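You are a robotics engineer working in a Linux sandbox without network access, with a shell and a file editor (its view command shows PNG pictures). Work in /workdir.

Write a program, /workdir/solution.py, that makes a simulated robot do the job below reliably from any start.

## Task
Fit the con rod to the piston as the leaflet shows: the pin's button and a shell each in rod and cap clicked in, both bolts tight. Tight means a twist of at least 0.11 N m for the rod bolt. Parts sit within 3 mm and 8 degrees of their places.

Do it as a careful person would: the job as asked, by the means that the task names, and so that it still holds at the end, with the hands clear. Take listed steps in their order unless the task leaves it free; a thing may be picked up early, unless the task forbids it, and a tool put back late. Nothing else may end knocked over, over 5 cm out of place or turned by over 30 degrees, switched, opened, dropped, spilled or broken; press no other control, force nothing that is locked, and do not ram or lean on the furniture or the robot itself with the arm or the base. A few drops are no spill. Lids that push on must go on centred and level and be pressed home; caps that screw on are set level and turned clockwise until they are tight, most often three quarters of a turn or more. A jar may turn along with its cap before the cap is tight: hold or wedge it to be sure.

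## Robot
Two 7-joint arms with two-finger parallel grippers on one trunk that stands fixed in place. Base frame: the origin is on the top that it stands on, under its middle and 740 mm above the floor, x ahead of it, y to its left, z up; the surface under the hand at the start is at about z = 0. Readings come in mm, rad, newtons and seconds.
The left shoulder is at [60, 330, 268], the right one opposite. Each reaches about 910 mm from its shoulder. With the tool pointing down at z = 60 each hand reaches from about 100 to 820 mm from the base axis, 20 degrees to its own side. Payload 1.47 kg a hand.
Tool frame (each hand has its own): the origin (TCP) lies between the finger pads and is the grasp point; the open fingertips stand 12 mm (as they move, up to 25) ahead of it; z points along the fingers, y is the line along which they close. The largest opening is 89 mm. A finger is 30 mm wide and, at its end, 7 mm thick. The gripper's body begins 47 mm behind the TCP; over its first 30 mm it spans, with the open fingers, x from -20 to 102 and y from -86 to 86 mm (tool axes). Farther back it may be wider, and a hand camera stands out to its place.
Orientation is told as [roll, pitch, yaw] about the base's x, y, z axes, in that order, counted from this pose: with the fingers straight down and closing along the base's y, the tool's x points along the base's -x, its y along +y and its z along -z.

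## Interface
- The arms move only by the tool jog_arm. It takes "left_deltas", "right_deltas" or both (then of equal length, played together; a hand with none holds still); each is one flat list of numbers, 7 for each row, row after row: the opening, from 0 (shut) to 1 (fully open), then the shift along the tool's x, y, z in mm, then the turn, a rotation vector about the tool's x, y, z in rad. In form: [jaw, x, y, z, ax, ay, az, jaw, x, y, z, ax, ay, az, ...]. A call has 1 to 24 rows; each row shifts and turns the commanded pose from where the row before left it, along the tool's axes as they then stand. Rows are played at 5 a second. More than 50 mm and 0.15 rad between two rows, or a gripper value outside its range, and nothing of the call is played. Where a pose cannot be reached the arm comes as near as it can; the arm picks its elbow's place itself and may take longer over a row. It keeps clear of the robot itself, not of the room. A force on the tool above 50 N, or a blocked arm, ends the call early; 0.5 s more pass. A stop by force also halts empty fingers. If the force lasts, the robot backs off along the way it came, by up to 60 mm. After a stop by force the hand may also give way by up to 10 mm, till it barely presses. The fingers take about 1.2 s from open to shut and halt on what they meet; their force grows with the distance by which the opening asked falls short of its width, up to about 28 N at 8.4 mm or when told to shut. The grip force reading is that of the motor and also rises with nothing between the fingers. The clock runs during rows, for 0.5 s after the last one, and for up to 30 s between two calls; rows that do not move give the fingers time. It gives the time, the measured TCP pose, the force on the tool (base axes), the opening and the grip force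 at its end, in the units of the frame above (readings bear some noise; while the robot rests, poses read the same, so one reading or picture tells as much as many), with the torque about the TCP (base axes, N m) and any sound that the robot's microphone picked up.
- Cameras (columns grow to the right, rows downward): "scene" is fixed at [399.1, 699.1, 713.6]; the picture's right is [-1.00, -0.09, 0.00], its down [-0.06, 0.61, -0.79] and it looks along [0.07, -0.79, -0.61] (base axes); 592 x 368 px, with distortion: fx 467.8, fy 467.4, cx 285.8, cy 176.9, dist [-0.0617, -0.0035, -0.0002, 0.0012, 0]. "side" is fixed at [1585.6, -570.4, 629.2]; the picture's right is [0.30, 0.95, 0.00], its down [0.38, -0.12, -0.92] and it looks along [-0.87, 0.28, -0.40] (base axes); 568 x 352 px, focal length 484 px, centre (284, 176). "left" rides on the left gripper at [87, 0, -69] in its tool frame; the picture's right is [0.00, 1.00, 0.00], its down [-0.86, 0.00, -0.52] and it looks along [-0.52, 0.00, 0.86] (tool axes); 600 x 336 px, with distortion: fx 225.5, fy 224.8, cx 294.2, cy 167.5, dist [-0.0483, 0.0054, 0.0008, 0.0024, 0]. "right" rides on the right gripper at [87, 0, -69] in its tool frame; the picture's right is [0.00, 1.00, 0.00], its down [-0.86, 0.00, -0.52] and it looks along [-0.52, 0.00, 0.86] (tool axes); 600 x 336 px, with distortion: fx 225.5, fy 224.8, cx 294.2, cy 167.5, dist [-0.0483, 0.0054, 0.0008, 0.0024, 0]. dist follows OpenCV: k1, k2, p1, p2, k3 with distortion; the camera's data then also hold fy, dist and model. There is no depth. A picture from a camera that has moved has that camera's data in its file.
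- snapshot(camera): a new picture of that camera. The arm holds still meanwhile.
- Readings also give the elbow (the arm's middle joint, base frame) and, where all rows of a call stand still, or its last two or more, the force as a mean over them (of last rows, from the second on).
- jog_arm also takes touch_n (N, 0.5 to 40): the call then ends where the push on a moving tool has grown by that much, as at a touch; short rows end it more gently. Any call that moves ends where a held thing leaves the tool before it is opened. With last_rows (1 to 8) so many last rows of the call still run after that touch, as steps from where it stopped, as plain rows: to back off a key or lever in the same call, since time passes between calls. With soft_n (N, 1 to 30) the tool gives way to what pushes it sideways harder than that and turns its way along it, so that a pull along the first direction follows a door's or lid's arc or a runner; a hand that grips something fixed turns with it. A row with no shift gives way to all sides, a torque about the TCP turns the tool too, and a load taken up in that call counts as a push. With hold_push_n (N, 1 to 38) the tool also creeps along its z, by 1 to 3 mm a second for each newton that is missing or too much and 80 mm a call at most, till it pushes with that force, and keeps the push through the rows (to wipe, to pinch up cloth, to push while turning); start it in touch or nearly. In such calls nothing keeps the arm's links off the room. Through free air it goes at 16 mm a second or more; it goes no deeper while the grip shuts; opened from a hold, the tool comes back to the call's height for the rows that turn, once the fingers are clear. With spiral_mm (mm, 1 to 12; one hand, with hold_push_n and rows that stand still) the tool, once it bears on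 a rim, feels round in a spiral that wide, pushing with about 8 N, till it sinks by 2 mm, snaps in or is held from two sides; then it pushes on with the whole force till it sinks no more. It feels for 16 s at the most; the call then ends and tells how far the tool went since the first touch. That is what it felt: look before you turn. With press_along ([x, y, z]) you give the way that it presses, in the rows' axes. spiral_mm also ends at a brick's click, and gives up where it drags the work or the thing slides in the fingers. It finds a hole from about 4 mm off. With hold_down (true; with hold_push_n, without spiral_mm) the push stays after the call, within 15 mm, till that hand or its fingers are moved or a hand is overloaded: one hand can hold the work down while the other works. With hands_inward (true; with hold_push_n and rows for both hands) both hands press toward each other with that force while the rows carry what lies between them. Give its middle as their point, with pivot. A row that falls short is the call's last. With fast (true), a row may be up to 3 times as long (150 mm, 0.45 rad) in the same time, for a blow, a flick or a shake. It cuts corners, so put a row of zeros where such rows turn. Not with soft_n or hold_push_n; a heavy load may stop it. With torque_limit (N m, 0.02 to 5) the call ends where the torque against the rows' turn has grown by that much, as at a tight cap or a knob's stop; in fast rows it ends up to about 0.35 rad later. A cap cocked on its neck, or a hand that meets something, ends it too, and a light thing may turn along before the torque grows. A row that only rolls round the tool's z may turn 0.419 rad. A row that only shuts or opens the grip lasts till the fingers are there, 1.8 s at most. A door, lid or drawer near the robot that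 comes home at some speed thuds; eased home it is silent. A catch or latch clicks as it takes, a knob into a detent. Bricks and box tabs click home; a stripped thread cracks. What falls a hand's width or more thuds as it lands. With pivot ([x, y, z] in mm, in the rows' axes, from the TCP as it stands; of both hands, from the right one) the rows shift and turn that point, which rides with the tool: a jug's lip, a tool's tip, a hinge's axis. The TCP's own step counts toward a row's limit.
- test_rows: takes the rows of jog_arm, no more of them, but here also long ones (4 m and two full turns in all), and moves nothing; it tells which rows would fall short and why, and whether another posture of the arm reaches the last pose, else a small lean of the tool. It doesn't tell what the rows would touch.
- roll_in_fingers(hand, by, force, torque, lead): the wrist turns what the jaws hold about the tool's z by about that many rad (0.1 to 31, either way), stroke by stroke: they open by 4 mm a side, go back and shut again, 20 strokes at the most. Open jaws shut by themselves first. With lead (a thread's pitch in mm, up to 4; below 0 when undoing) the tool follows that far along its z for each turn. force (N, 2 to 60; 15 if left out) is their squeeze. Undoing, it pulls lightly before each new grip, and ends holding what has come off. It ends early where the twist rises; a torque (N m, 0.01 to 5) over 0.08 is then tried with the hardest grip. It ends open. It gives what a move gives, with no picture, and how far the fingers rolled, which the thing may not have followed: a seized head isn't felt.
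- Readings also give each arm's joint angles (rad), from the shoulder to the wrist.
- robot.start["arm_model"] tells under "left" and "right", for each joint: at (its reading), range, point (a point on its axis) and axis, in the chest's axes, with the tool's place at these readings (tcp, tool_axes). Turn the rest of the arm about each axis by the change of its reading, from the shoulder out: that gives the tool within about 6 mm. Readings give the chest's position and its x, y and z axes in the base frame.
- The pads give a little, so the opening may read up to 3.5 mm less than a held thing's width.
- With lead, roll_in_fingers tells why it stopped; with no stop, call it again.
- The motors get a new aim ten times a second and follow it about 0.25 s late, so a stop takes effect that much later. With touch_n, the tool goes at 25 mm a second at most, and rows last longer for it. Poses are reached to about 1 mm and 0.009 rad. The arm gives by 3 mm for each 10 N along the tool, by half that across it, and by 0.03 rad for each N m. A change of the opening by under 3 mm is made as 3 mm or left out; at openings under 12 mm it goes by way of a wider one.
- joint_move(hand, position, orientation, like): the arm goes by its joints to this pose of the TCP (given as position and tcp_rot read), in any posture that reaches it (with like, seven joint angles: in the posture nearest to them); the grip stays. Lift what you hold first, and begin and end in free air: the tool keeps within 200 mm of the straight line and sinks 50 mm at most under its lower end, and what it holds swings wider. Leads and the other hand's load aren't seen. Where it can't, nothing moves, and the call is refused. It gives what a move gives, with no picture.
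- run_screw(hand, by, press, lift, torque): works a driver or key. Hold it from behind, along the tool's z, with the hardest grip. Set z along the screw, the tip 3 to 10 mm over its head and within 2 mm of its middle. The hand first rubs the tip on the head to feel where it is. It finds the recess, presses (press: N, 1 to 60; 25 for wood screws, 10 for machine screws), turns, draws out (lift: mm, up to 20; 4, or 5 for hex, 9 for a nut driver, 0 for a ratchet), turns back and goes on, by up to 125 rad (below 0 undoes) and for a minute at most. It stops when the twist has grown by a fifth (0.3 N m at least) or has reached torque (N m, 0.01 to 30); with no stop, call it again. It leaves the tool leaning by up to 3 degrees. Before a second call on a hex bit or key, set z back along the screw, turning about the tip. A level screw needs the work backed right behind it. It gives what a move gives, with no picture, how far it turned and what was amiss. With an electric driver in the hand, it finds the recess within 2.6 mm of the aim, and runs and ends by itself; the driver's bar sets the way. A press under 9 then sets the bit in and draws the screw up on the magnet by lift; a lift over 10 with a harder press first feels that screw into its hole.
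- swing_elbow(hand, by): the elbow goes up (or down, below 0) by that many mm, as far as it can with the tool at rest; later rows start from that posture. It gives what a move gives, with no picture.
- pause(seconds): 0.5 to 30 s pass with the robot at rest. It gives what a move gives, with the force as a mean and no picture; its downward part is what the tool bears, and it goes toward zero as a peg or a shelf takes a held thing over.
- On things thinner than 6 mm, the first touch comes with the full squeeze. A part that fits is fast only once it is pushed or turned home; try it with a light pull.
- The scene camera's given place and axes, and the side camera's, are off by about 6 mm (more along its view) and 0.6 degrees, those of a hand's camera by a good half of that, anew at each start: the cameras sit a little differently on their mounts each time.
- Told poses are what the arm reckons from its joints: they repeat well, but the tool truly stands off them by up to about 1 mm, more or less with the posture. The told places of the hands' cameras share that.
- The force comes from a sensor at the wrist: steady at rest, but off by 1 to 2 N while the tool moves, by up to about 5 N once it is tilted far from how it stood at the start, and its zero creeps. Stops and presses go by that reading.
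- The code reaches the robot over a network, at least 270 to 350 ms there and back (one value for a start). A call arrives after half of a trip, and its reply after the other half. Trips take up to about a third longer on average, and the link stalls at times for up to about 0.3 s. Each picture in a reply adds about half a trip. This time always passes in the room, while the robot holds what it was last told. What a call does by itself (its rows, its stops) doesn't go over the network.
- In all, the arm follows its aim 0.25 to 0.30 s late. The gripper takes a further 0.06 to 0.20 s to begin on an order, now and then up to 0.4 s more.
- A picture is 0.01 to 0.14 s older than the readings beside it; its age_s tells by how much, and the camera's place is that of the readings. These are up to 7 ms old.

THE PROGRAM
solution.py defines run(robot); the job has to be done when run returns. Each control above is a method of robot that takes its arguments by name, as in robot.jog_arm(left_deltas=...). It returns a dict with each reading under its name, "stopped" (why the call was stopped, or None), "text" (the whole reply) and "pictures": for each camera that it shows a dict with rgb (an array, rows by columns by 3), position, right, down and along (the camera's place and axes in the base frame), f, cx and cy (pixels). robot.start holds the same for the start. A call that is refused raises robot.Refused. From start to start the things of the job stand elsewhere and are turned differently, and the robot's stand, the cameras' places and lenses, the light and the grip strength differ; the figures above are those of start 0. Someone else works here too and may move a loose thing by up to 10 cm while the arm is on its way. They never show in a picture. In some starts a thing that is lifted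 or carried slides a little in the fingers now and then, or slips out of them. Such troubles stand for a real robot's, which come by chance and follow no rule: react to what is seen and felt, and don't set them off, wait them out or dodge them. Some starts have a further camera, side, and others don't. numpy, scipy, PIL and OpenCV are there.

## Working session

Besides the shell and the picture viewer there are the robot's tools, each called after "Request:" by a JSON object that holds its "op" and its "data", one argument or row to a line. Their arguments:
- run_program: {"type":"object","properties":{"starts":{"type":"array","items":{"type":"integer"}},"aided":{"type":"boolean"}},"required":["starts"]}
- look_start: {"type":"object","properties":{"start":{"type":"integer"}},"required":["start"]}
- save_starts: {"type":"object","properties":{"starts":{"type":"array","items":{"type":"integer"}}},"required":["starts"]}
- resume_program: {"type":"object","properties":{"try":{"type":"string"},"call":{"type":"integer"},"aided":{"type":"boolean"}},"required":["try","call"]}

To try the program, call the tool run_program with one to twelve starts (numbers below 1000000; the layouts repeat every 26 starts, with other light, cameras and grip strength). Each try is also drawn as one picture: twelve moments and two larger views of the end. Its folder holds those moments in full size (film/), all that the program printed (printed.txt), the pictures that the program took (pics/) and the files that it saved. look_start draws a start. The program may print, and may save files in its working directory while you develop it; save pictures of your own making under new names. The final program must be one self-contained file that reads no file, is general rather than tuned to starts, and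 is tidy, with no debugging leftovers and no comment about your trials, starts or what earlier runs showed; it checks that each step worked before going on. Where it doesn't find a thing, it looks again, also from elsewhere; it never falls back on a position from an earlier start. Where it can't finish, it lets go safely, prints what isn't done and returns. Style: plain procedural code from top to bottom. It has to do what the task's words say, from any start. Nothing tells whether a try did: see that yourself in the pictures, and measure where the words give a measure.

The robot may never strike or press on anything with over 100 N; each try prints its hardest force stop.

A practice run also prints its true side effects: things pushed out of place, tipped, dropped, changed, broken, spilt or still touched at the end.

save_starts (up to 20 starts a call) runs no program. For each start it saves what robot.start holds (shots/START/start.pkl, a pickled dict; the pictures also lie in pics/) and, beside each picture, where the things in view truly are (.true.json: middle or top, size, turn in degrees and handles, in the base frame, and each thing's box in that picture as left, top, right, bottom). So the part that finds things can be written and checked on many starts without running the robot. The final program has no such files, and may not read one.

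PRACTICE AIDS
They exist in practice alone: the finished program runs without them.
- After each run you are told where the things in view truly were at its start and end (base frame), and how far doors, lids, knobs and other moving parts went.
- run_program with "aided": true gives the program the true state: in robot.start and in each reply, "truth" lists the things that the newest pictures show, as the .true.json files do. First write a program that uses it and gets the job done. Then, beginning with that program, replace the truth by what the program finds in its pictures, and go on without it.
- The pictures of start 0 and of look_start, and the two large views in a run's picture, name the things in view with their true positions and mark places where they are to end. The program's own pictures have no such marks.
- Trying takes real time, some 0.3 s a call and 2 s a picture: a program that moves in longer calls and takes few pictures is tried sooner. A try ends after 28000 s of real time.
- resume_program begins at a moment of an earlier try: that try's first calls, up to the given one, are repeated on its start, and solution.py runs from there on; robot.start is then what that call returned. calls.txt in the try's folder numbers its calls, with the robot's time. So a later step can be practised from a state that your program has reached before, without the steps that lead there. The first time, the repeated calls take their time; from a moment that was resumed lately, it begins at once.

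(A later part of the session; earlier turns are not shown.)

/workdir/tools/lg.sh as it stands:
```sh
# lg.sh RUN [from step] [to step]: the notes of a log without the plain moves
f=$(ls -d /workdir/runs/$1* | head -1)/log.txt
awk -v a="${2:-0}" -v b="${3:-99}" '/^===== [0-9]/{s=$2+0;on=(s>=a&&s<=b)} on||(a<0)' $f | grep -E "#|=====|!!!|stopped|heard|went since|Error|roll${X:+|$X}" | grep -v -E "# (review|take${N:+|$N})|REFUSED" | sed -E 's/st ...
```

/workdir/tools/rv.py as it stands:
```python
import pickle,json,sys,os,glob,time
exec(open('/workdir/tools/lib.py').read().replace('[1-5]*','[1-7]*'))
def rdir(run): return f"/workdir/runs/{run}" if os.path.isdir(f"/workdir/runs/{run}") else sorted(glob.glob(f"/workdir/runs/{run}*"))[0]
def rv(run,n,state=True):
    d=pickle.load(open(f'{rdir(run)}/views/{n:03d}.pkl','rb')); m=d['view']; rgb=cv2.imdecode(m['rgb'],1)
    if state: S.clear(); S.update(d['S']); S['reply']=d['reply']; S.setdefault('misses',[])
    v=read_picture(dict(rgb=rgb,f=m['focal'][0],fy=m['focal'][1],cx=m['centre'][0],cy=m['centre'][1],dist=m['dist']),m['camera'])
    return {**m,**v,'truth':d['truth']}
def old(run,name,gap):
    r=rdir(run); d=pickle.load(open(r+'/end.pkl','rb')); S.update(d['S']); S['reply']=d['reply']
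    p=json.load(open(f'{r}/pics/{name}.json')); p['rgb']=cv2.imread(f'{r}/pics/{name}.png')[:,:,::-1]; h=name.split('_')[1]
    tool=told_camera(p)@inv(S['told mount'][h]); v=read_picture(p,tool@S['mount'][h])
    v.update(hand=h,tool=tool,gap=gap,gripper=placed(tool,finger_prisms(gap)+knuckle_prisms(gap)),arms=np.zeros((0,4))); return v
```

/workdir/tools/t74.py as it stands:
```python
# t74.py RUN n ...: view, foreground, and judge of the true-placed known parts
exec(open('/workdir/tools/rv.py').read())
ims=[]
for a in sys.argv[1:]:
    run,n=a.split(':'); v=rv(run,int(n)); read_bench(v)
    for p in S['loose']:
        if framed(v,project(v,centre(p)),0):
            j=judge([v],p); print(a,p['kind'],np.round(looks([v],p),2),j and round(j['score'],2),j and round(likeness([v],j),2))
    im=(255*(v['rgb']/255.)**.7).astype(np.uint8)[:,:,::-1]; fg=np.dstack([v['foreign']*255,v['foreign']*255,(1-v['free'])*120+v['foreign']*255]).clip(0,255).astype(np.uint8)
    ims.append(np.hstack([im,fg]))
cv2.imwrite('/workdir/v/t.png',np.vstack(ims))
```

View /workdir/v/t.png

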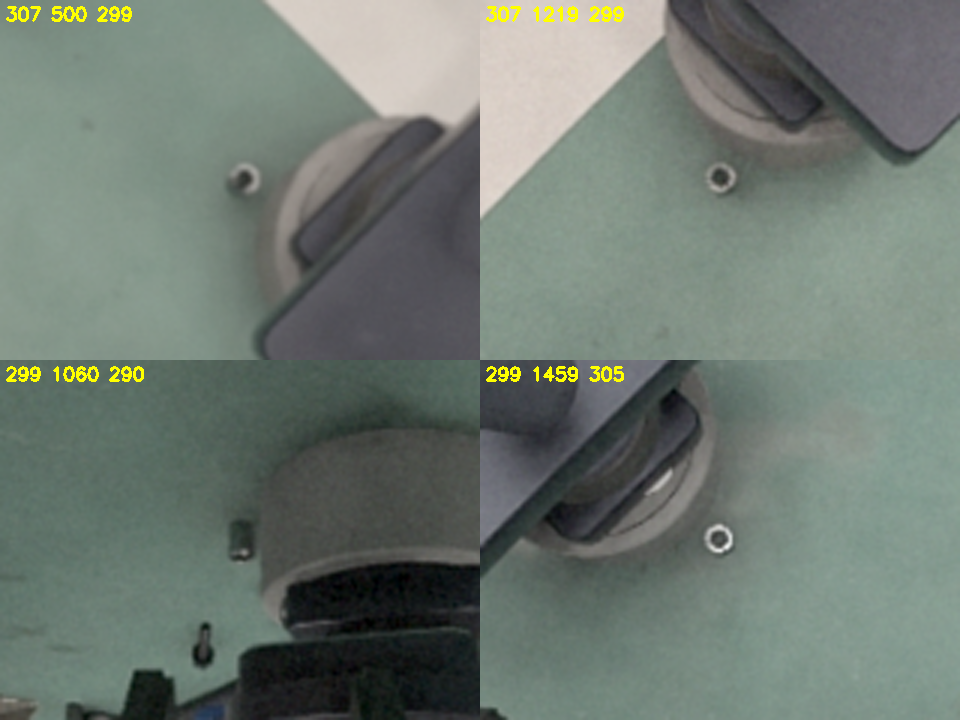

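```bash
cd /workdir && cat b.sh && wc -l src/*.py && cat src/60_handle.py
```

```text
# sh b.sh [RUN_FOLDER FIRST_STEP LAST_STEP]: dev build, optionally resuming with the saved state of that step
cd /workdir; cat src/[1-7]*.py dev.py > solution.py
if [ -n "$1" ]; then python3 - "$@" <<'P'
import sys,pickle,re
d,i,j=sys.argv[1],int(sys.argv[2]),int(sys.argv[3])
st=pickle.dumps(pickle.load(open(f'runs/{d}/step{i}.pkl','rb'))['S']).hex()
open('solution.py','a').write(f"RESUME={(d,i,j)!r}\nSTATE={st!r}\n")
print([l for l in open(f'runs/{d}/log.txt') if l.startswith(f'===== {i} ')])
P
fi
python3 -m pyflakes solution.py 2>/dev/null | head
   168 src/10_kin.py
   157 src/20_world.py
   312 src/30_motion.py
   260 src/40_fit.py
    88 src/45_shapes.py
   151 src/55_look.py
   241 src/57_find.py
   199 src/58_grasp.py
   365 src/60_handle.py
   279 src/65_fit_in.py
   187 src/70_job.py
  2407 total


# ----------------------------------------------------------------------------------------------
# Taking, passing on and putting down
# ----------------------------------------------------------------------------------------------
CRADLE, FAR_OFF = (180, -80, 0), (0, -3000, 0)  # in the fixture's frame: the pin's cradle, and a spot with nothing round it
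ROLLING = ("pin", "button")  # these are carried low, since they would roll off the bench after a fall


def known(kind):
    """The loose part of this kind that was seen best, or None."""
    return max((part for part in S["loose"] if part["kind"] == kind), key=trust, default=None)


def find(kind):
    """A loose part of this kind; if none is known for sure, it is looked for where such parts were last, and then all over the bench."""
    grid = [apply(S["F"], (u, v, 0)) for v in (-130, 40, 210) for u in (-110, 110, -330, 330, -520, 500)]
    places = S["places"].get(kind, [])[:3]
    spots = [place * [1, 1, 0] + side * 70 * EX for place in places for side in SIDES]
    for height in (300, 240):
        for spot in spots + sorted(grid, key=lambda spot: norm(spot - places[0]) if places else 0):
            if known(kind) and trust(known(kind)) > 0.135:
                break
            review(tour([spot], height), spot, 260)
        else:
            S["misses"] = []
        if known(kind):
            note_place(kind, centre(known(kind)))
            return known(kind)
        S["dropped"].add(kind)
    raise Hopeless(f"the {kind} is nowhere to be seen")


def miss(part):
    """Notes that a part was not to be had where it had been seen."""
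    S["misses"].append((part["kind"], centre(part)))


def set_held(hand, kind, hold, X):
    S["held"][hand] = {**hold, "kind": kind, "meant": hold.get("meant", hold["part"]), "part": X, "balls": cover_balls(kind, X)}


def let_go(hand, opening):
    set_gap(hand, opening)
    S["held"].pop(hand, None)


def lie_in_fingers(views, held):
    """The pose of a held part in these views, which have the same tool pose, and whether it has slid."""
    tool, model = views[0]["tool"], SHAPES[held["kind"]]
    T, pad = tool @ held["part"], apply(tool, held["pad"])
    R = axes(pad - views[0]["camera"][:3, 3], tool[:3, 1])
    same, quality = fit(views, model, T, freedoms(pad, R, (0.4, 0.3, 0.15), (0.5, 0.8, 0.5)), search=False)
    if held["kind"] == "pin":
        swung = (frame(pad) @ turn(tool[:3, 1], angle) @ frame(-pad) @ T for angle in rad([-12, -9, -6, -3, 3, 6, 9, 12]))
        other, better = max((fit(views, model, X, freedoms(pad, R, (0.6, 0.3, 0.2), (0.5, 1, 0.5)), search=False) for X in swung), key=lambda found: found[1])
        if better > max(quality + 0.02, 0.35) and gap_between(same, other)[1] > 0.04:
            return other, True
    if quality > 0.55:
        return same, False
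    depth = 1.0 if held["kind"] in ("rod", "cap", "lined cap", "copper shell", "bright shell") else 0.25
    other, better = max((fit(views, model, T, freedoms(pad, R, (slide, 0.3, slide * depth), (0.7, 2, 0.7))) for slide in (1.5, 4, 4)), key=lambda found: found[1])
    return (other, True) if better > max(quality + 0.08, 0.25) else (same, False)


def examine(hand):
    """Takes a picture and finds in it how the part lies in the fingers; gives the view, with the part as part of the gripper.

    A slide is believed only if it still shows together with a second picture, which has another background."""
    view, held, here = look(hand), S["held"][hand], commanded(hand)
    T, slid = lie_in_fingers([view], held)
    if slid:
        glide(hand, here @ shift(z=-25))
        T, slid = lie_in_fingers([view, {**look(hand), "camera": view["camera"], "gripper": view["gripper"]}], held)
        glide(hand, here)
    set_held(hand, held["kind"], held, inv(view["tool"]) @ T)
    view["gripper"] = view["gripper"] + placed(T, PRISMS[held["kind"]])
    return view


def nearest_pick(hand, part, option, stage):
    """The same pick for a part that was seen anew, from the pose at which the hand stands."""
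    options = sorted(pick_options(part, option["hold"]), key=lambda o: norm(o["poses"][stage] - option["poses"][stage]) + 10 * o["cost"]
                     + 200 * gap_between(o["poses"][2], option["poses"][2])[1])
    if not options or np.any(np.greater(gap_between(options[0]["poses"][stage], pose(hand)), (25, 0.35))):
        raise Trouble(f"the {part['kind']} lies otherwise than it seemed")
    if not len(course(hand, [pose(hand)] + options[0]["poses"][1:], joints(hand))[0]):
        raise Trouble(f"the {part['kind']} is out of this posture's reach")
    return options[0]


def update(part):
    set_loose([part if other["name"] == part["name"] else other for other in S["loose"]])
    return next(other for other in S["loose"] if other["T"] is part["T"])


def take(part, option):
    """Looks at a part twice on the way down, grips it and lifts it."""
    kind, hand, hold = part["kind"], option["hand"], option["hold"]
    if reading(hand, "finger_gap") > option["open"] + 10:
        set_gap(hand, option["open"])
    set_gap(take_up(option), option["open"])
    views = [look(hand)]
    review(views, centre(part), 130)
    seen = min((p for p in S["loose"] if p["kind"] == kind), key=lambda p: norm(centre(p) - centre(part)), default=None)
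    if not seen or norm(centre(seen) - centre(part)) > 30:
        miss(part)
        raise Trouble(f"the {kind} is not where it was")
    part = update(identify(views, seen) or seen)
    option = nearest_pick(hand, part, option, 0)
    glide(hand, option["poses"][1])
    views.append(read_bench(look(hand)))
    still = judge(views[1:], part)
    if still and (still["score"] < 0.12 or norm(centre(still) - centre(part)) > 5):
        miss(part)
        review(views[1:], centre(part), 130)
        glide(hand, option["poses"][0])
        raise Trouble(f"the {kind} is not where it was")
    part = update(identify(views, part) or part)
    option = nearest_pick(hand, part, option, 1)
    above, near, grasp = option["poses"]
    if abs(reading(hand, "finger_gap") - option["open"]) > 3:
        set_gap(hand, option["open"])
    glide(hand, near)
    line(hand, blend(near, grasp, 0.7), grasp, step=4, touch_n=5)
    if gap_between(pose(hand), grasp)[0] > 3 or abs(set_gap(hand, 0) - hold["width"] + 1) > 5:
        set_gap(hand, option["open"])
        line(hand, near, above)
        set_loose([p for p in S["loose"] if p["name"] != part["name"]])
        miss(part)
        lose(kind, centre(part))
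        raise Trouble(f"the fingers did not get hold of the {kind}")
    X = inv(pose(hand)) @ option["T"]
    set_held(hand, kind, hold, moved(X, (hold["part"][1, 3] - X[1, 3]) * EY))
    set_loose([p for p in S["loose"] if p["name"] != part["name"]])
    S["misses"] = []
    glide(hand, moved(grasp, 12 * EZ), *([moved(grasp, 28 * EZ)] if kind in ROLLING else [near, blend(near, above, 0.3)]), step=12)
    examine(hand)


def near_edge(spot):
    """How far a spot lies within the strip along the bench's front edge, from which a part may roll off."""
    return max(BENCH_LOW[1] + 170 - apply(inv(S["F"]), spot)[1], 0)


def lying(kind, rest, spot, angle=0.0):
    T = turn(EZ, angle) @ RESTS[kind][rest][0]
    return {"kind": kind, "rest": rest, "name": "", "score": 0.3, "T": moved(T, (spot - apply(T, MIDDLE[kind])) * [1, 1, 0])}


def detours(kind, onward):
    """For each way to lay a part on the bench, how often it must then be turned over until a hold leads on to its seat,
    and the prospects of each hand and hold by way of the bench."""
    takes = {rest: {number for number, hold in enumerate(HOLDS[kind]) if pick_options(lying(kind, rest, apply(S["F"], FAR_OFF)), hold)}
             for rest, (_, _, rarity) in enumerate(RESTS[kind]) if rarity <= 1}
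    leading, turns = {number for (_, number), (cost, _) in onward.items() if cost < np.inf}, {}
    for count in range(3):
        turns = {**{rest: count for rest in takes if takes[rest] & leading}, **turns}
        leading = leading.union(*[takes[rest] for rest in turns])
    return turns, {(hand, number): (HOLDS[kind][number]["cost"] + 5 * min((turns[rest] for rest in turns if number in takes[rest]), default=np.inf), None)
                   for hand, number in onward}


def free_places(kind, rest):
    """Ways for a part to lie in one of its rests, for each of the handiest free spots. The pin's first rest is its cradle."""
    if (kind, rest) == ("pin", 0):
        return [[lying(kind, rest, apply(S["F"], CRADLE), rotvec(S["F"][:3, :3])[2])]]
    spots = [apply(S["F"], (u, v, 0)) for u in np.arange(-420, 421, 35) for v in np.arange(-170, 250, 35) if abs(u) > 100 or "button" not in S["to fit"]]
    room = distances(np.array([[spot + 10 * EZ, spot + 90 * EZ] for spot in spots]), obstacles()).min(axis=1) - SIZE[kind]
    costs = [norm(spot - (360, 0, 0)) + 0.5 * norm(spot - S["F"][:3, 3]) + 2 * near_edge(spot) + 8 * max(60 - r, 0) for spot, r in zip(spots, room)]
    chosen = []
    for number in np.argsort(costs):
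        if room[number] > 30 and len(chosen) < 10 and all(norm(spots[number] - spot) > 65 for spot in chosen):
            chosen.append(spots[number])
    return [[lying(kind, rest, spot, angle) for angle in rad(np.arange(0, 360, 60))] for spot in chosen]


def put_down(hand, onward=None):
    """Lays what a hand holds on a free spot of the bench, from which it can be taken toward its seat if that is asked."""
    held, kind = S["held"][hand], S["held"][hand]["kind"]
    turns, by_bench = detours(kind, onward or {(hand, number): (0, None) for number in range(len(HOLDS[kind]))})
    best = None
    for rest in sorted(turns, key=lambda rest: (turns[rest], RESTS[kind][rest][2])):
        for count, parts in enumerate(free_places(kind, rest)):
            for part in parts:
                option = cheapest(pick_options(part, held), [hand])
                again = option and (plan_pick(part, by_bench if turns[rest] else onward) if onward else {"cost": 0.0})
                if again and (not best or option["cost"] + again["cost"] < best[0]):
                    best = option["cost"] + again["cost"], option, part
            if best and best[0] < 2 + 1.5 * count + 5 * turns[rest]:
                break
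        if best:
            break
    else:
        raise Hopeless(f"there is no way to put the {kind} down")
    _, option, part = best
    go(hand, option["postures"]) if OTHER[hand] in S["held"] else take_up(option)
    examine(hand)
    above, near, grasp = (T @ held["part"] @ inv(S["held"][hand]["part"]) for T in option["poses"])
    line(hand, near, moved(grasp, -4 * EZ), step=4, touch_n=4)
    let_go(hand, option["open"])
    glide(hand, moved(pose(hand), near[:3, 3] - grasp[:3, 3]), above)
    set_loose(S["loose"] + [part])


def drag_clear(part):
    """Draws a part that no hand can take toward free bench, with shut fingertips set on top of it; a round one goes best lengthwise."""
    kind, others = part["kind"], obstacles([part["name"]])
    axis = part["T"][:3, 2] * [1, 1, 0] * (kind in ROUND)
    points = apply(part["T"], POINTS[kind][:300])
    top = min(points[points[:, 2] > points[:, 2].max() - 2], key=lambda point: norm(point - centre(part)))
    options = []
    for way in (70 * heading(angle) for angle in rad(np.arange(0, 360, 30))):
        room = distances(points + np.linspace(0, 1, 8)[:, None, None] * way, others).min(axis=1)
        cost = max(4 - room[-1] / 25, 0) + norm(top + way - (380, 0, 0)) / 100 + near_edge(top + way) / 30 + norm(np.cross(way, axis)) / 35
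        for tips in fingertips((0, 0, 0), (0, 25, 45)) if room.min() > min(room[0], 0) - 1 else ():
            for on in (frame(top) @ G @ inv(tips["part"]) for G in spins(8)):
                poses = [moved(on, 100 * EZ), moved(on, 12 * EZ), on, moved(on, way), moved(on, way + 80 * EZ)]
                options.append({"poses": poses, "cost": cost + tips["cost"]})
    options = [{**o, "cost": o["cost"] + passage(o["poses"], [0], [part["name"]])} for o in sorted(options, key=lambda o: o["cost"])[:200]]
    option = cheapest(options)
    set_loose([p for p in S["loose"] if option or p["name"] != part["name"]])
    if option:
        set_gap(option["hand"], 0)
        hand, (_, near, on, there, away) = take_up(option), option["poses"]
        overlap, shown, _, _ = looks([read_bench(look(hand))], part)
        if overlap > 0.25 or shown < 25:
            glide(hand, near)
            line(hand, moved(on, -8 * EZ), step=2, touch_n=3)
            play(hand, rows_between(hand, on, there, 3), hold_push_n=9 if kind == "rod" else 4, press_along=(-EZ @ on[:3, :3]).tolist())
            S["aim"][hand] = pose(hand)
            glide(hand, moved(pose(hand), away[:3, 3] - there[:3, 3]))
        set_loose([p for p in S["loose"] if p["name"] != part["name"]])
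    miss(part)
    lose(kind, centre(part))


def hand_over(giver, hold, relative):
    """Passes a part in mid-air to the other hand, which takes it at this pose in the giver's tool frame."""
    taker, held = OTHER[giver], S["held"][giver]
    inward = {hand: unit((0.25, -np.sign(SHOULDER[hand][1]), -0.5)) for hand in HANDS}
    attitudes = Rotation.random(1500, RANDOM).as_matrix()
    attitudes = attitudes[np.argsort(-attitudes[:, :, 2] @ inward[giver] - attitudes @ relative[:3, 2] @ inward[taker])[:40]]
    spots = sorted(((x, y, z) for x in (270, 360, 480) for y in (-130, 0, 130) for z in (170, 260, 380)),
                   key=lambda spot: spot[2] + abs(spot[1]) + 3 * max(200 - norm(spot[:2] - S["F"][:2, 3]), 0) + 3 * near_edge(spot))
    best = None
    for count, (R, spot) in enumerate((R, spot) for spot in spots for R in attitudes):
        if best and best[0] < 1 + count / 40:
            break
        giving, taking = [frame(spot, R), frame(spot, R) @ shift(z=-70)], [frame(spot, R) @ relative @ shift(z=z) for z in (-75, 0)]
        cost = passage(giving, [held["open"]], ()) + passage(taking, [hold["open"]], ())
        first, mine = course(giver, giving) if cost < np.inf else ([], [])
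        second, theirs = course(taker, taking, other=arm_cover(giver, mine[0])[:len(ARM_BALLS)]) if len(mine) else ([], [])
        if len(theirs) and (not best or cost + first[0] + second[0] < best[0]):
            best = cost + first[0] + second[0], mine, theirs
    if not best:
        raise Trouble("the hands found no place to meet")
    take_up({"hand": giver, "postures": best[1]})
    examine(giver)
    set_gap(taker, hold["open"])
    go(taker, best[2])
    kind, G = held["kind"], inv(held["part"]) @ relative @ hold["part"]
    T = pose(giver) @ S["held"][giver]["part"]
    for back in (75, 35):
        glide(taker, T @ G @ inv(hold["part"]) @ shift(z=-back))
        seen, quality = fit([look(taker)], SHAPES[kind], T, freedoms(apply(T, MIDDLE[kind]), np.eye(3), (1.2, 1.2, 1.2), (1, 1, 1)))
        T = seen if quality > 0.25 else T
    grasp = T @ G @ inv(hold["part"])
    glide(taker, grasp @ shift(z=-25))
    line(taker, grasp, step=4, touch_n=5)
    if gap_between(pose(taker), grasp)[0] > 3 or abs(set_gap(taker, 0) - hold["width"] + 1) > 5:
        set_gap(taker, hold["open"])
        line(taker, grasp @ shift(z=-90))
        raise Trouble(f"the {taker} hand did not get hold of the {kind}")
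    set_held(taker, kind, hold, inv(pose(taker)) @ T @ G)
    let_go(giver, held["width"] + 8)
    glide(giver, commanded(giver) @ shift(z=-70), step=12)
    park(giver)
    examine(taker)


def lay_aside(part):
    """Moves a loose part to a free spot, where it is to lie the way it is laid out if a hold allows that."""
    for hand in list(S["held"]):
        put_down(hand)
    kind = part["kind"]
    option = plan_pick(part, {(hand, number): (hold["cost"] + 6 * (not pick_options(lying(kind, 0, apply(S["F"], FAR_OFF)), hold)), None)
                              for hand in HANDS for number, hold in enumerate(HOLDS[kind])})
    if option:
        take(part, option)
        put_down(option["hand"])
    else:
        drag_clear(part)
        find(kind)


def make_room(kind, seat):
    """Lays aside the loose parts that bar the way into a seat, and gives the prospects for that seat."""
    for hand in [hand for hand, held in S["held"].items() if held["kind"] != kind]:
        put_down(hand)
    for lost in S["dropped"] & set(S["to fit"]) - {kind}:
        find(lost)
    for _ in range(3):
        onward = prospects(kind, seat)
        least = min(cost for cost, _ in onward.values())
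        way = free_way(kind, seat) if least > 3 else None
        if not way or way["cost"] + 2.5 >= least:
            break
        balls = gripper_balls(way["hold"]["open"])
        centres = np.array([apply(T, balls[:, :3]) for T in dense(way["poses"], 12, 0.1)])
        others = [part for part in S["loose"] if part["kind"] != kind and (kind, part["kind"]) != ("bright shell", "cap")]
        if others:
            lay_aside(min(others, key=lambda part: (distances(centres, S["obstacles"][part["name"]]) - balls[:, 3]).min()))
    if least == np.inf:
        raise Trouble(f"no hand gets to the seat of the {kind}")
    return onward


def low_way(hand, options, axis):
    """Of ways into a level seat with this axis, the best when begun level with it; a straight move there is preferred."""
    held, here, straight, swung = S["held"][hand], commanded(hand), [], []
    points = np.c_[apply(held["part"], POINTS[held["kind"]][:200]), np.zeros(200)]
    for option in options:
        inward = [moved(option["poses"][1], 30 * axis + 6 * EZ), *option["poses"][1:]]
        swung.append({**option, "poses": inward, "cost": max(option["cost"], passage(inward[:2], [held["width"]], ASSEMBLY)) + 1})
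        poses = [here, moved(inward[0], (here @ held["part"] - inward[0] @ held["part"])[:3, 3]), *inward[:2]]
        strain = course(hand, poses + inward[2:], joints(hand))[0]
        if len(strain) and np.min(tool_room(dense(poses, 12, 0.1), points)) > 5:
            cost = strain[0] + max(option["cost"], passage(poses, [held["width"]], ASSEMBLY))
            straight.append({**option, "hand": hand, "straight": poses[1:], "cost": cost})
    return min(filter(None, straight + [cheapest(swung, [hand])]), key=lambda option: option["cost"], default=None)


def fetch(kind, seat):
    """Gets a part into a hand that can lead it into its seat, and gives the way to do that."""
    onward = make_room(kind, seat)
    for _ in range(6):
        hand = next(iter(S["held"]), None)
        if not hand:
            part = find(kind)
            option = plan_pick(part, onward)
            if not option or option["cost"] - option["later"] > 4.5:
                aside = plan_pick(part, detours(kind, onward)[1])
                option = aside if aside and (not option or aside["cost"] + 4.5 < option["cost"] - option["later"]) else option
            S["reaches"] += 1
            if not option or S["reaches"] % 5 == 0:
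                drag_clear(part)
                raise Trouble(f"the {kind} lay where no hand could take it")
            take(part, option)
            S["reaches"] = 0
            continue
        held = S["held"][hand]
        slide = held["part"] @ inv(held["meant"])
        good = held["fits"] and norm(apply(slide, held["pad"]) - held["pad"]) < 6 and norm(rotvec(slide[:3, :3])) < 0.35
        options = place_options(seat, SPINS[kind], WAYS[kind], held) if good else []
        direct, low = cheapest(options, [hand]), low_way(hand, options, seat[:3, 2]) if kind in ROLLING else None
        direct = low if direct and low and low["cost"] < direct["cost"] + 2 else direct
        cost, number, relative = min(((c + onward[OTHER[hand], n][0], n, T) for c, n, T in swaps(kind, held)), key=lambda o: o[0], default=(np.inf,) * 3)
        if direct and direct["cost"] < cost + 1:
            return direct
        if cost < np.inf:
            hand_over(hand, HOLDS[kind][number], relative)
        else:
            put_down(hand, onward)
    raise Trouble(f"the {kind} did not come into a good hold")
```

```bash
cd /workdir && cat src/58_grasp.py && cat src/20_world.py
```

```text
# ----------------------------------------------------------------------------------------------
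# Choosing a hand and a hold
# ----------------------------------------------------------------------------------------------
def holds(point, closing, lead, depth, width, tilts, fits=True, cost=0.0, margin=8.0):
    """Ways to hold a part: dicts with its pose in the tool frame, and whether it can be fitted from there.

    The fingers close along `closing` on `width`, and come at `point` along `lead`, tilted about the closing
    axis. Their foremost edge or corner ends `depth` beyond that point. All this is in the part's frame.
    The tilts come in the order of preference."""
    found = []
    for rank, tilt in enumerate(tilts):
        for side in SIDES:
            R = axes(rot(closing * rad(tilt)) @ lead, side * closing)
            way = lead @ R
            share = np.clip(way[0] / 0.35, -1, 1)
            corner = np.array([13 * share, 0, tip(width) - 2])
            ahead = 2 + 13 * abs(way[0]) * (1 - abs(share))
            tool = frame(np.asarray(point) + lead * (depth - ahead) - R @ corner, R)
            found.append({"part": inv(tool), "pad": corner - 5 * EZ, "width": width, "open": min(width + 2 * margin, FULL_GAP),
                          "fits": fits, "cost": cost + 0.25 * rank})
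    return found


def fingertips(point, tilts=(0,), closing=EX):
    """Ways to set shut fingers on a point of a part."""
    return holds(point, closing, -EZ, 0, 0, tilts, margin=0)


def spins(count):
    return [turn(EZ, a) for a in np.arange(count) * 2 * np.pi / count]


def rolled(found, angles):
    """The same holds further round a ring."""
    return [{**hold, "part": hold["part"] @ turn(EY, rad(angle)), "cost": hold["cost"] + abs(angle) / 20} for angle in angles for hold in found]


SHELL_HOLDS = (rolled(holds((0, 0, -25.1), EY, -EZ, -2.5, 22, (0,)), (0, 18, -18))
               + holds((0, 0, 0), EX, -EZ, 12, 50, (0, 20), False, 0.3) + holds((0, -12, 0), EX, -EZ, 20, 50, (45,), False, 0.5)
               + holds((0, -5, 0), EX, EZ, -1.5, 50, (-60,), False, 0.5))
CAP_HOLDS = (rolled(holds((0, 0, 32.5), EY, -EZ, 12, 24, (0,)), (0, 15, -15)) + holds((32, 0, 0), EY, EZ, 16, 24, (0,), False)
             + holds((27, 0, 0), EY, EZ, 20, 24, (25, -25, 45, -45), False, 0.3) + holds((BOLT_SPAN + 2, 0, 17), EZ, EY, 9, 34, (0, 30, -30), False, 1))
HOLDS = {"rod": holds((0, 0, -78), EX, EY, 9.5, 26.5, (-30, -42, -18, -7), margin=5) + holds((0, 0, -55), EX, EY, 9.5, 29, (10, 28), False),
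         "pin": holds((0, 4, 31.3), EX, -EZ, 15, 23.8, (65, 78, 50, 90)),
         "button": holds((0, 0, 20), EX, -EZ, 6.8, 23.8, (45, 58, 32, 75, 90)) + holds((0, 0, 0), EX, EZ, 8, 11, (0, 25), False)
         + holds((0, 0, 20), EX, -EZ, 8, 23.8, (0,), False),
         "dowel": holds((0, 0, 8), EX, -EZ, 6.5, 12, (0,)) + holds((0, -4, 8), EX, -EZ, 8.3, 12, (22,), cost=0.7)
         + holds((0, 0, 14), EX, -EY, 4.5, 12, (0,), cost=1) + holds((0, 0, 0), EX, -EY, 4.5, 12, (0, 40), False)
         + holds((0, 0, 0), EZ, -EY, 4.5, 16, (0, 40), False),
         "copper shell": SHELL_HOLDS, "bright shell": SHELL_HOLDS, "cap": CAP_HOLDS, "lined cap": CAP_HOLDS,
         "bolt": holds((0, 0, 7), EX, -EY, 6, 16, (35, 22, 48, 10)) + holds((0, 0, 0), EX, -EY, 6, 16, (-15, -35), False)}
ROUND = ("pin", "button", "dowel", "bolt")
SPINS = {kind: spins(12 if kind in ROUND else 2) for kind in HOLDS}
SAME = {kind: SPINS[kind] + [UPSIDE_DOWN @ G for G in SPINS[kind] if kind in ("pin", "dowel")] for kind in HOLDS}

ASSEMBLY = ("piston", "rod", "lined cap")  # what the fingers may touch at a seat

# The way of each part into its seat, in the seat's frame: from where it is aimed to where it is let go.
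SHELL_WAY = [shift(z=38), shift(z=2.7)]
WAYS = {"rod": [shift(0, -90, 45), shift(z=45), shift()], "pin": [shift(z=70), shift(z=21)], "button": [shift(z=20), shift(z=0.5)],
        "dowel": [shift(z=20), shift()], "copper shell": SHELL_WAY, "bright shell": SHELL_WAY, "lined cap": [shift(z=24), shift()],
        "bolt": [shift(z=58), shift(z=21)]}


def cover_balls(kind, X):
    """Balls that cover a part at the pose X."""
    cells, member = np.unique(np.round((POINTS[kind] - MIDDLE[kind]) / 18), axis=0, return_inverse=True)
    groups = [apply(X, POINTS[kind][member.ravel() == i]) for i in range(len(cells))]
    return np.array([[*group.mean(axis=0), norm(group - group.mean(axis=0), axis=1).max()] for group in groups])


def passage(poses, gaps, skip):
    """A cost for leading the gripper through the poses with these openings; infinite if it does not fit.

    The fingers may touch the obstacles that are named in skip."""
    stations = np.array(dense(poses, 12, 0.1))
    balls = np.concatenate([gripper_balls(gap) for gap in gaps])
    fingers = balls[:, 3] < 5
    near, low = tool_room(stations, balls[fingers], skip)
    if near.min() < 0.5 or low.min() < 0.8:
        return np.inf
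    wide = min(np.min(tool_room(stations, balls[~fingers])), allowed_room(stations, balls).min() + 1.5)
    return 1.5 * max(1 - near.min() / 6, 0) ** 2 + 2.5 * max(1 - wide / 18, 0) ** 2 if wide > 1.5 else np.inf


def cheapest(options, hands=HANDS, toward=None):
    """The best of options (dicts with poses and a cost) with the hand for it and its postures, or None.

    The more often a step has failed, the more chance has a say, so that it is not tried the same way again."""
    best = None
    options = [{**option, "cost": option["cost"] + RANDOM.uniform(0, 0.6 * np.clip(S["failures"] - 1, 0, 6))} for option in options]
    for option in sorted(options, key=lambda o: o["cost"]):
        if option["cost"] + 0.3 >= (best["cost"] if best else np.inf):
            break
        for hand in hands:
            cost, q = course(hand, option["poses"], toward=toward)
            if len(q) and (not best or option["cost"] + cost[0] < best["cost"]):
                best = {**option, "cost": option["cost"] + cost[0], "postures": q, "hand": hand}
    return best


def pick_options(part, hold):
    """Ways to take a part from the bench with a hold: the poses for a first look, for a second one and for the grasp."""
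    found = []
    for G in SAME[part["kind"]]:
        grasp = part["T"] @ G @ inv(hold["part"])
        too_low = max(1.5 - tool_room([grasp], gripper_balls(hold["width"])[:20])[1][0], 0)
        if grasp[2, 2] > -0.45 or abs(grasp[2, 1]) > 0.55 or too_low > min(hold["width"] / 4, 6):
            continue
        grasp = moved(grasp, too_low * EZ)
        for back, opening, extra in ((EZ, hold["open"], 0), (-grasp[:3, 2], hold["open"], 0.3), (EZ, hold["width"] + 7, 1)):
            poses = [moved(grasp, 50 * back + 60 * EZ), moved(grasp, 50 * back), grasp]
            cost = passage(poses, (opening, hold["width"]), [part["name"]])
            if cost < np.inf:
                found.append({"poses": poses, "hold": hold, "open": opening, "T": part["T"] @ G, "cost": cost + extra + 3 * abs(grasp[2, 1])})
            if cost < 0.5:
                break
    return found


def place_options(seat, turns, way, hold, touched=()):
    """Ways to lead what a hold has along its way into a seat: a pose further out, the poses of that way, and the retreat."""
    found, skip = [], [*ASSEMBLY, *touched] + [part["name"] for part in S["loose"] if gap_between(part["T"], seat)[0] < 5]
    for G in turns:
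        poses = [seat @ G @ station @ inv(hold["part"]) for station in way]
        if poses[0][2, 2] > 0.1:
            continue
        leave = poses[-1] @ shift(z=-55)
        cost = passage([poses[-1], leave], [hold["open"]], skip)
        for first in (moved(poses[0], 55 * EZ), poses[0] @ shift(z=-55)) if cost < np.inf else ():
            more = passage([first, *poses], [hold["width"]], skip)
            if more < np.inf:
                found.append({"poses": [first, *poses, leave], "hold": hold, "turn": G, "cost": max(cost, more)})
            if more < 0.5:
                break
    return found


def swaps(kind, giving):
    """The holds that the other hand can take while one has a part: (cost, number of the hold, its pose in the first tool's frame)."""
    own = np.concatenate([gripper_balls(gap) for gap in (giving["width"], giving["width"] + 8)])
    found = []
    for number, hold in enumerate(HOLDS[kind] if kind in ("pin", "button", "lined cap") else []):
        balls = np.concatenate([gripper_balls(gap) for gap in (hold["width"], hold["open"])])
        poses = np.array([giving["part"] @ G @ inv(hold["part"]) for G in SAME[kind]])
        poses = poses[poses[:, 2, 2] < 0.3]
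        if len(poses):
            centres = poses[:, None, :3, 3] + balls[:, :3] @ np.swapaxes(poses[:, :3, :3], 1, 2)
            room = np.min([apart(centres - back * poses[:, None, :3, 2], balls[:, 3], own) for back in (0, 12)], axis=0)
            found += [(4 + 2 * max(1 - r / 8, 0) ** 2 + 0.5 * (1 + T[2, 2]), number, T) for r, T in zip(room, poses) if r > 1.0]
    return found


def seat_options(kind, seat, hold, gone):
    """Ways to lead a part into its seat with a hold, once the loose parts of some kinds are gone."""
    loose = S["loose"]
    set_loose([part for part in loose if part["kind"] not in gone])
    found = place_options(seat, SPINS[kind], WAYS[kind], hold) if hold["fits"] else []
    set_loose(loose)
    return found


def free_way(kind, seat):
    """The best way into a seat with any hold, were no loose parts about; its cost is infinite if there is none."""
    options = [{**option, "cost": option["cost"] + hold["cost"]} for hold in HOLDS[kind] for option in seat_options(kind, seat, hold, HOLDS)]
    return cheapest(options) or {"cost": np.inf}


def prospects(kind, seat):
    """For each hand and hold, what it would cost to get a part from there into its seat, with two handovers at most,
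    and the posture for that if it needs none."""
    found = {}
    for number, hold in enumerate(HOLDS[kind]):
        options = seat_options(kind, seat, hold, [kind])
        for hand in HANDS:
            best = cheapest(options, [hand])
            found[hand, number] = (best["cost"] + hold["cost"], best["postures"][0]) if best else (np.inf, None)
    offers = [swaps(kind, hold) for hold in HOLDS[kind]]
    for _ in range(2):
        found = {(hand, number): min([found[hand, number]] + [(HOLDS[kind][number]["cost"] + cost + found[OTHER[hand], other][0], None)
                                                              for cost, other, _ in offers[number]], key=lambda entry: entry[0])
                 for hand, number in found}
    return found


def plan_pick(part, onward):
    """The best way to take a part, given the prospects from there on."""
    best, options = None, {}
    for (hand, number), (later, toward) in sorted(onward.items(), key=lambda entry: entry[1][0]):
        if later + 0.5 >= (best["cost"] if best else np.inf):
            break
        if number not in options:
            options[number] = pick_options(part, HOLDS[part["kind"]][number])
        option = cheapest(options[number], [hand], toward)
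        if option and (not best or option["cost"] + later < best["cost"]):
            best = {**option, "cost": option["cost"] + later, "later": later}
    return best


# ----------------------------------------------------------------------------------------------
# What the arms must keep clear of. An obstacle is an upright rounded box: (pose, half size, radius).
# ----------------------------------------------------------------------------------------------
S = {}  # everything that is known about the robot and the bench during a run


def block(T, low, high):
    low, high = np.array(low, float), np.array(high, float)
    return T @ frame((low + high) / 2), np.abs(high - low) / 2, 0.0


def drum(T, radius, low, high):
    return T @ shift(z=(low + high) / 2), np.array([0, 0, (high - low) / 2]), float(radius)


BASE, MAST = np.eye(4), shift(-8, 0, 100) @ turn(EY, rad(-13))
FEET = {hand: frame(SHOULDER[hand] * [1, 1, 0]) for hand in HANDS}
ROBOT = {"mast": [drum(BASE, 50, 0, 46), drum(BASE, 36, 46, 84), block(turn(EY, rad(-7)), (-82, -25, 83), (84, 25, 99)),
                  drum(MAST, 22, 0, 900), block(MAST, (-60, -90, 640), (70, 90, 900))],
         **{hand + " pedestal": [drum(foot, 65, 0, 14), drum(foot, 47, 0, 215), block(foot, (-95, -15, 20), (0, 15, 60))]
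            for hand, foot in FEET.items()}}
# The room round its fixed parts that the robot does not let its arms enter.
KEEP_OUT = [block(BASE, (-60, -56, 0), (56, 56, 66)), drum(MAST, 42, 0, 900), block(MAST, (-85, -115, 615), (95, 115, 900))]
KEEP_OUT += [drum(foot, *size) for foot in FEET.values() for size in ((79, 0, 95), (71, 95, 215))]


def bench_obstacles(F):
    """The fixture and what is fixed to the bench with it; F is the fixture's pose."""
    posts = [block(F, (-96, -57, 0), (96, 57, 11))] + [drum(F @ shift(s * 82, t * 43), 7, 0, 18) for s in (-1, 1) for t in (-1, 1)]
    for s in (-1, 1):
        posts += [block(F, (s * 56.5, -16, 0), (s * 71, 16, 171)), block(F, (s * 29.5, -16, 163), (s * 60, 16, 171)),
                  block(F, (s * 34, -16, 171), (s * 72, 16, 185))]
    posts += [drum(F, 50, 0, 22), drum(F, 42, 0, 34), block(F, (-42, -32, 0), (-25, 32, 78)), block(F, (25, -32, 0), (42, 32, 78))]
    piston = [block(F, (-30, -33, 0), (30, 33, 72))]
    holders = [block(F, (164, -94, 0), (196, -66, 21)), block(F, (180, 36, 0), (320, 64, 3)),
               drum(F @ shift(198, 50), 10, 0, 18), drum(F @ shift(250, 50), 9, 0, 36), drum(F @ shift(302, 50), 9, 0, 36),
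               block(F, (-432, 32, 0), (-277, 48, 14))]
    return {"posts": posts, "piston": piston, "holders": holders, "wall": [block(F, (-1500, 535, -10), (1500, 700, 1500)), block(F, (-1500, 515, 500), (1500, 700, 1500))],
            "cartons": [block(F, (355, 360, 0), (900, 535, 75))]}


def distances(points, obstacles):
    """Signed distance from each point (... x 3) to the nearest of the obstacles."""
    flat = points.reshape(-1, 3).astype(np.float32)
    nearest = np.full(len(flat), 200.0, np.float32)
    low, high = flat.min(axis=0), flat.max(axis=0)
    for T, half, radius in obstacles:
        span = np.abs(T[:3, :3]) @ (half + [radius, radius, 0]) + 110
        if np.any(T[:3, 3] - span > high) or np.any(T[:3, 3] + span < low):
            continue
        x, y, z = np.abs(T[:3, :3].T.astype(np.float32) @ (flat - T[:3, 3].astype(np.float32)).T) - half[:, None].astype(np.float32)
        side = np.hypot(np.maximum(x, 0), np.maximum(y, 0)) + np.minimum(np.maximum(x, y), 0) - radius
        nearest = np.minimum(nearest, np.hypot(np.maximum(side, 0), np.maximum(z, 0)) + np.minimum(np.maximum(side, z), 0))
    return nearest.reshape(points.shape[:-1])


def obstacles(skip=()):
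    return [solid for name, solids in S["obstacles"].items() if name not in skip for solid in solids]


def tip(gap):
    """How far the fingertips stand ahead of the TCP at this opening."""
    return -30 + np.sqrt(55.0 ** 2 - (gap / 2 - 8.9) ** 2)


def gripper_balls(gap):
    """Balls (x, y, z, radius) in the tool frame that cover the gripper and its camera."""
    y, z = gap / 2, tip(gap)
    elbow = np.array([np.interp(gap, (0, 24, 89), (39, 49, 73)), np.interp(gap, (0, 24, 89), (-45, -50, -68))])
    joint = np.array([y + 11, z - 46])
    balls = []
    for s in (-1, 1):
        balls += [(x, s * (y + 3.2), z - d, 3.2) for x in (-12, -4, 4, 12) for d in (3, 10, 18, 26, 35)]
        balls += [(x, s * (y + 8), z - d, 4) for x in (-6, 6) for d in (14, 23, 32)]
        balls += [(x, s * joint[0], joint[1], 8) for x in (-8, 8)]
        balls += [(0, s * p[0], p[1], 10) for p in (elbow, (2 * elbow + joint) / 3, (elbow + 2 * joint) / 3)]
        balls += [(x, s * 38, -60, 17) for x in (-5, 15)] + [(4, s * 27, -88, 31), (2, s * 18, -122, 37)]
        balls += [(-44, s * 9, d, 16) for d in (-92, -112)] + [(x, s * 7, d, 15) for x, d in ((88, -88), (96, -79))]
    balls += [(5, s * 12, -70, 26) for s in (-1, 1)]
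    return np.array(balls + [(48, 0, -114, 10), (66, 0, -102, 10), (0, 0, -160, 41)], float)


# Balls that cover the right arm: the link that each rides on, its place there, and its radius.
ARM_BALLS = np.array([(0, 0, 0, -10, 54), (0, 0, 75, 0, 57), (1, 0, 78, 55, 54), (1, 0, 70, 105, 56), (1, 0, 5, 135, 56), (2, 8, 0, 215, 52),
                      (3, 0, 22, 0, 56), (3, 0, -25, 0, 57), (3, 0, -68, 0, 55), (3, -36, -68, 45, 55), (3, -66, -56, 82, 53),
                      (3, -72, 0, 88, 54), (3, -77, 0, 150, 47), (4, 0, 0, -142, 46), (4, 0, -42, -100, 42), (4, 0, -57, -52, 42),
                      (5, 0, -52, 0, 46), (5, 0, 22, 0, 48), (5, -40, 0, 5, 46), (5, -76, 0, 0, 44), (5, -76, 0, 45, 41)], float)
LINK = ARM_BALLS[:, 0]
HAND_BALLS = np.array([(0, s * y, z, r) for s in (-1, 1) for y, z, r in ((22, 0, 24), (32, -60, 33), (20, -110, 39))]
                      + [(0, 0, -160, 41), (-42, 0, -102, 24), (92, 0, -83, 24)], float)


def arm_balls(hand, q):
    """Centres of the balls that cover the arm at joint vectors q, and the tool's rotations and places."""
    Rs, ps = links(hand, q)
    side = np.array([1, MIRROR[hand][0], 1])
    return np.stack([ps[int(b[0])] + Rs[int(b[0])] @ (b[1:4] * side) for b in ARM_BALLS], axis=1), Rs[6], ps[6]


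def whole_arm(hand):
    """Balls that cover an arm as it stands, with its gripper and what that holds."""
    centres, R, p = arm_balls(hand, joints(hand)[None])
    tool = tool_balls(hand)
    return np.concatenate([np.c_[centres[0], ARM_BALLS[:, 4]], np.c_[tool[:, :3] @ R[0].T + p[0], tool[:, 3]]])


def tool_balls(hand):
    """A coarse cover of the gripper as it is, with its load."""
    balls = gripper_balls(reading(hand, "finger_gap"))
    fingers = [(0, s * (reading(hand, "finger_gap") / 2 + 4), z, 19) for s in (-1, 1) for z in (12, -12)]
    return np.concatenate([balls[balls[:, 3] >= 10], fingers, S["held"][hand]["balls"] if hand in S["held"] else np.zeros((0, 4))])


def apart(centres, radii, balls):
    """Least gap between sets of balls (n x m x 3, m) and other balls (k x 4), for each of the n sets."""
    gaps = cdist(centres.reshape(-1, 3), balls[:, :3]) - balls[:, 3]
    return (gaps.min(axis=1).reshape(centres.shape[:2]) - radii).min(axis=1)


def arm_room(hand, q, other=None):
    """Clearance of the links at joint vectors q from the bench, the rest of the robot and each other."""
    centres, R, p = arm_balls(hand, q)
    radii = ARM_BALLS[:, 4]
    room = np.minimum(distances(centres, obstacles([hand + " pedestal"])), centres[:, :, 2]) - radii
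    room[:, LINK == 0] += 30
    allowed = (distances(centres[:, LINK > 1], KEEP_OUT) - radii[LINK > 1]).min(axis=1)
    centres = np.concatenate([centres, p[:, None] + HAND_BALLS[:, :3] @ np.swapaxes(R, 1, 2)], axis=1)
    radii, link = np.r_[radii, HAND_BALLS[:, 3]], np.r_[LINK, [7] * len(HAND_BALLS)]
    outer, inner = np.nonzero(link[:, None] - link >= 3)
    folded = (norm(centres[:, outer] - centres[:, inner], axis=2) - radii[outer] - radii[inner]).min(axis=1) - 10
    room = np.minimum(np.minimum(room.min(axis=1), allowed), folded)
    return room if other is None else np.minimum(room, apart(centres, radii, other) - 12)


def tool_room(poses, balls, skip=(), other=None):
    """Clearance of balls that ride on the tool at these poses: from obstacles, and from the bench top."""
    poses = np.asarray(poses)
    centres = poses[:, None, :3, 3] + balls[:, :3] @ np.swapaxes(poses[:, :3, :3], 1, 2)
    room = (distances(centres, obstacles(skip)) - balls[:, 3]).min(axis=1)
    if other is not None:
        room = np.minimum(room, apart(centres, balls[:, 3], other))
    return room, (centres[:, :, 2] - balls[:, 3]).min(axis=1)


def allowed_room(poses, balls):
    """Clearance of balls that ride on the tool at these poses from the room that the robot keeps them out of."""
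    return (distances(poses[:, None, :3, 3] + balls[:, :3] @ np.swapaxes(poses[:, :3, :3], 1, 2), KEEP_OUT) - balls[:, 3]).min(axis=1)


def reading(hand, name):
    return S["reply"][hand + "_" + name]


def joints(hand):
    return np.array(reading(hand, "joint angles")) * MIRROR[hand]
```

```bash
cd /workdir && ls runs | tail -15; ls runs/055_start307/views | tail -5; sh tools/lg.sh 055_start307 6 7 | head -30; cat t74.py | head -30
```

```text
052_start275
053_start275
054_start275
055_start292
055_start293
055_start294
055_start297
055_start299
055_start301
055_start305
055_start307
055_start308
055_start309
055_start310
055_start311
970.pkl
976.pkl
983.pkl
986.pkl
988.pkl
===== 6 the second dowel call 236 455s
 # drag_clear dowel [ 75 -47 8.] 11s
!!! the second dowel: the dowel lay where no hand could take it; trying again
 # drag_clear dowel [ 19 -59 8.] 
!!! the second dowel: the dowel lay where no hand could take it; trying again
 # drag_clear dowel [ 18 -62 8.] 
!!! the second dowel: the dowel lay where no hand could take it; trying again
 # drag_clear dowel [ 20 -59 8.] 
!!! the second dowel: the dowel lay where no hand could take it; trying again
 # drag_clear dowel [ 18 -60 8.] 
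!!! the second dowel: the dowel lay where no hand could take it; trying again
 # drag_clear dowel [ 19 -62 8.] 
!!! the second dowel: the dowel lay where no hand could take it; trying again
 # drag_clear dowel [ 19 -61 8.] 
!!! the second dowel: the dowel lay where no hand could take it; trying again
 # drag_clear dowel [ 15 -62 8.] 
!!! the second dowel: the dowel lay where no hand could take it; trying again
 # drag_clear dowel [ 17 -61 8.] 
!!! the second dowel: the dowel lay where no hand could take it; trying again
 # drag_clear dowel [ 21 -58 8.] 
!!! the second dowel: the dowel lay where no hand could take it; trying again
 # drag_clear dowel [ 18 -61 8.] 
!!! the second dowel: the dowel lay where no hand could take it; trying again
 # drag_clear dowel [ 19 -62 8.] 
!!! the second dowel: the dowel lay where no hand could take it; trying again
 # drag_clear dowel [ 20 -60 9.] 
!!! the second dowel: the dowel lay where no hand could take it; trying again
 # drag_clear dowel [ 19 -63 8.] 
!!! the second dowel: the dowel lay where no hand could take it; trying again
 # drag_clear dowel [-30 146 6.] 22scat: t74.py: No such file or directory
```

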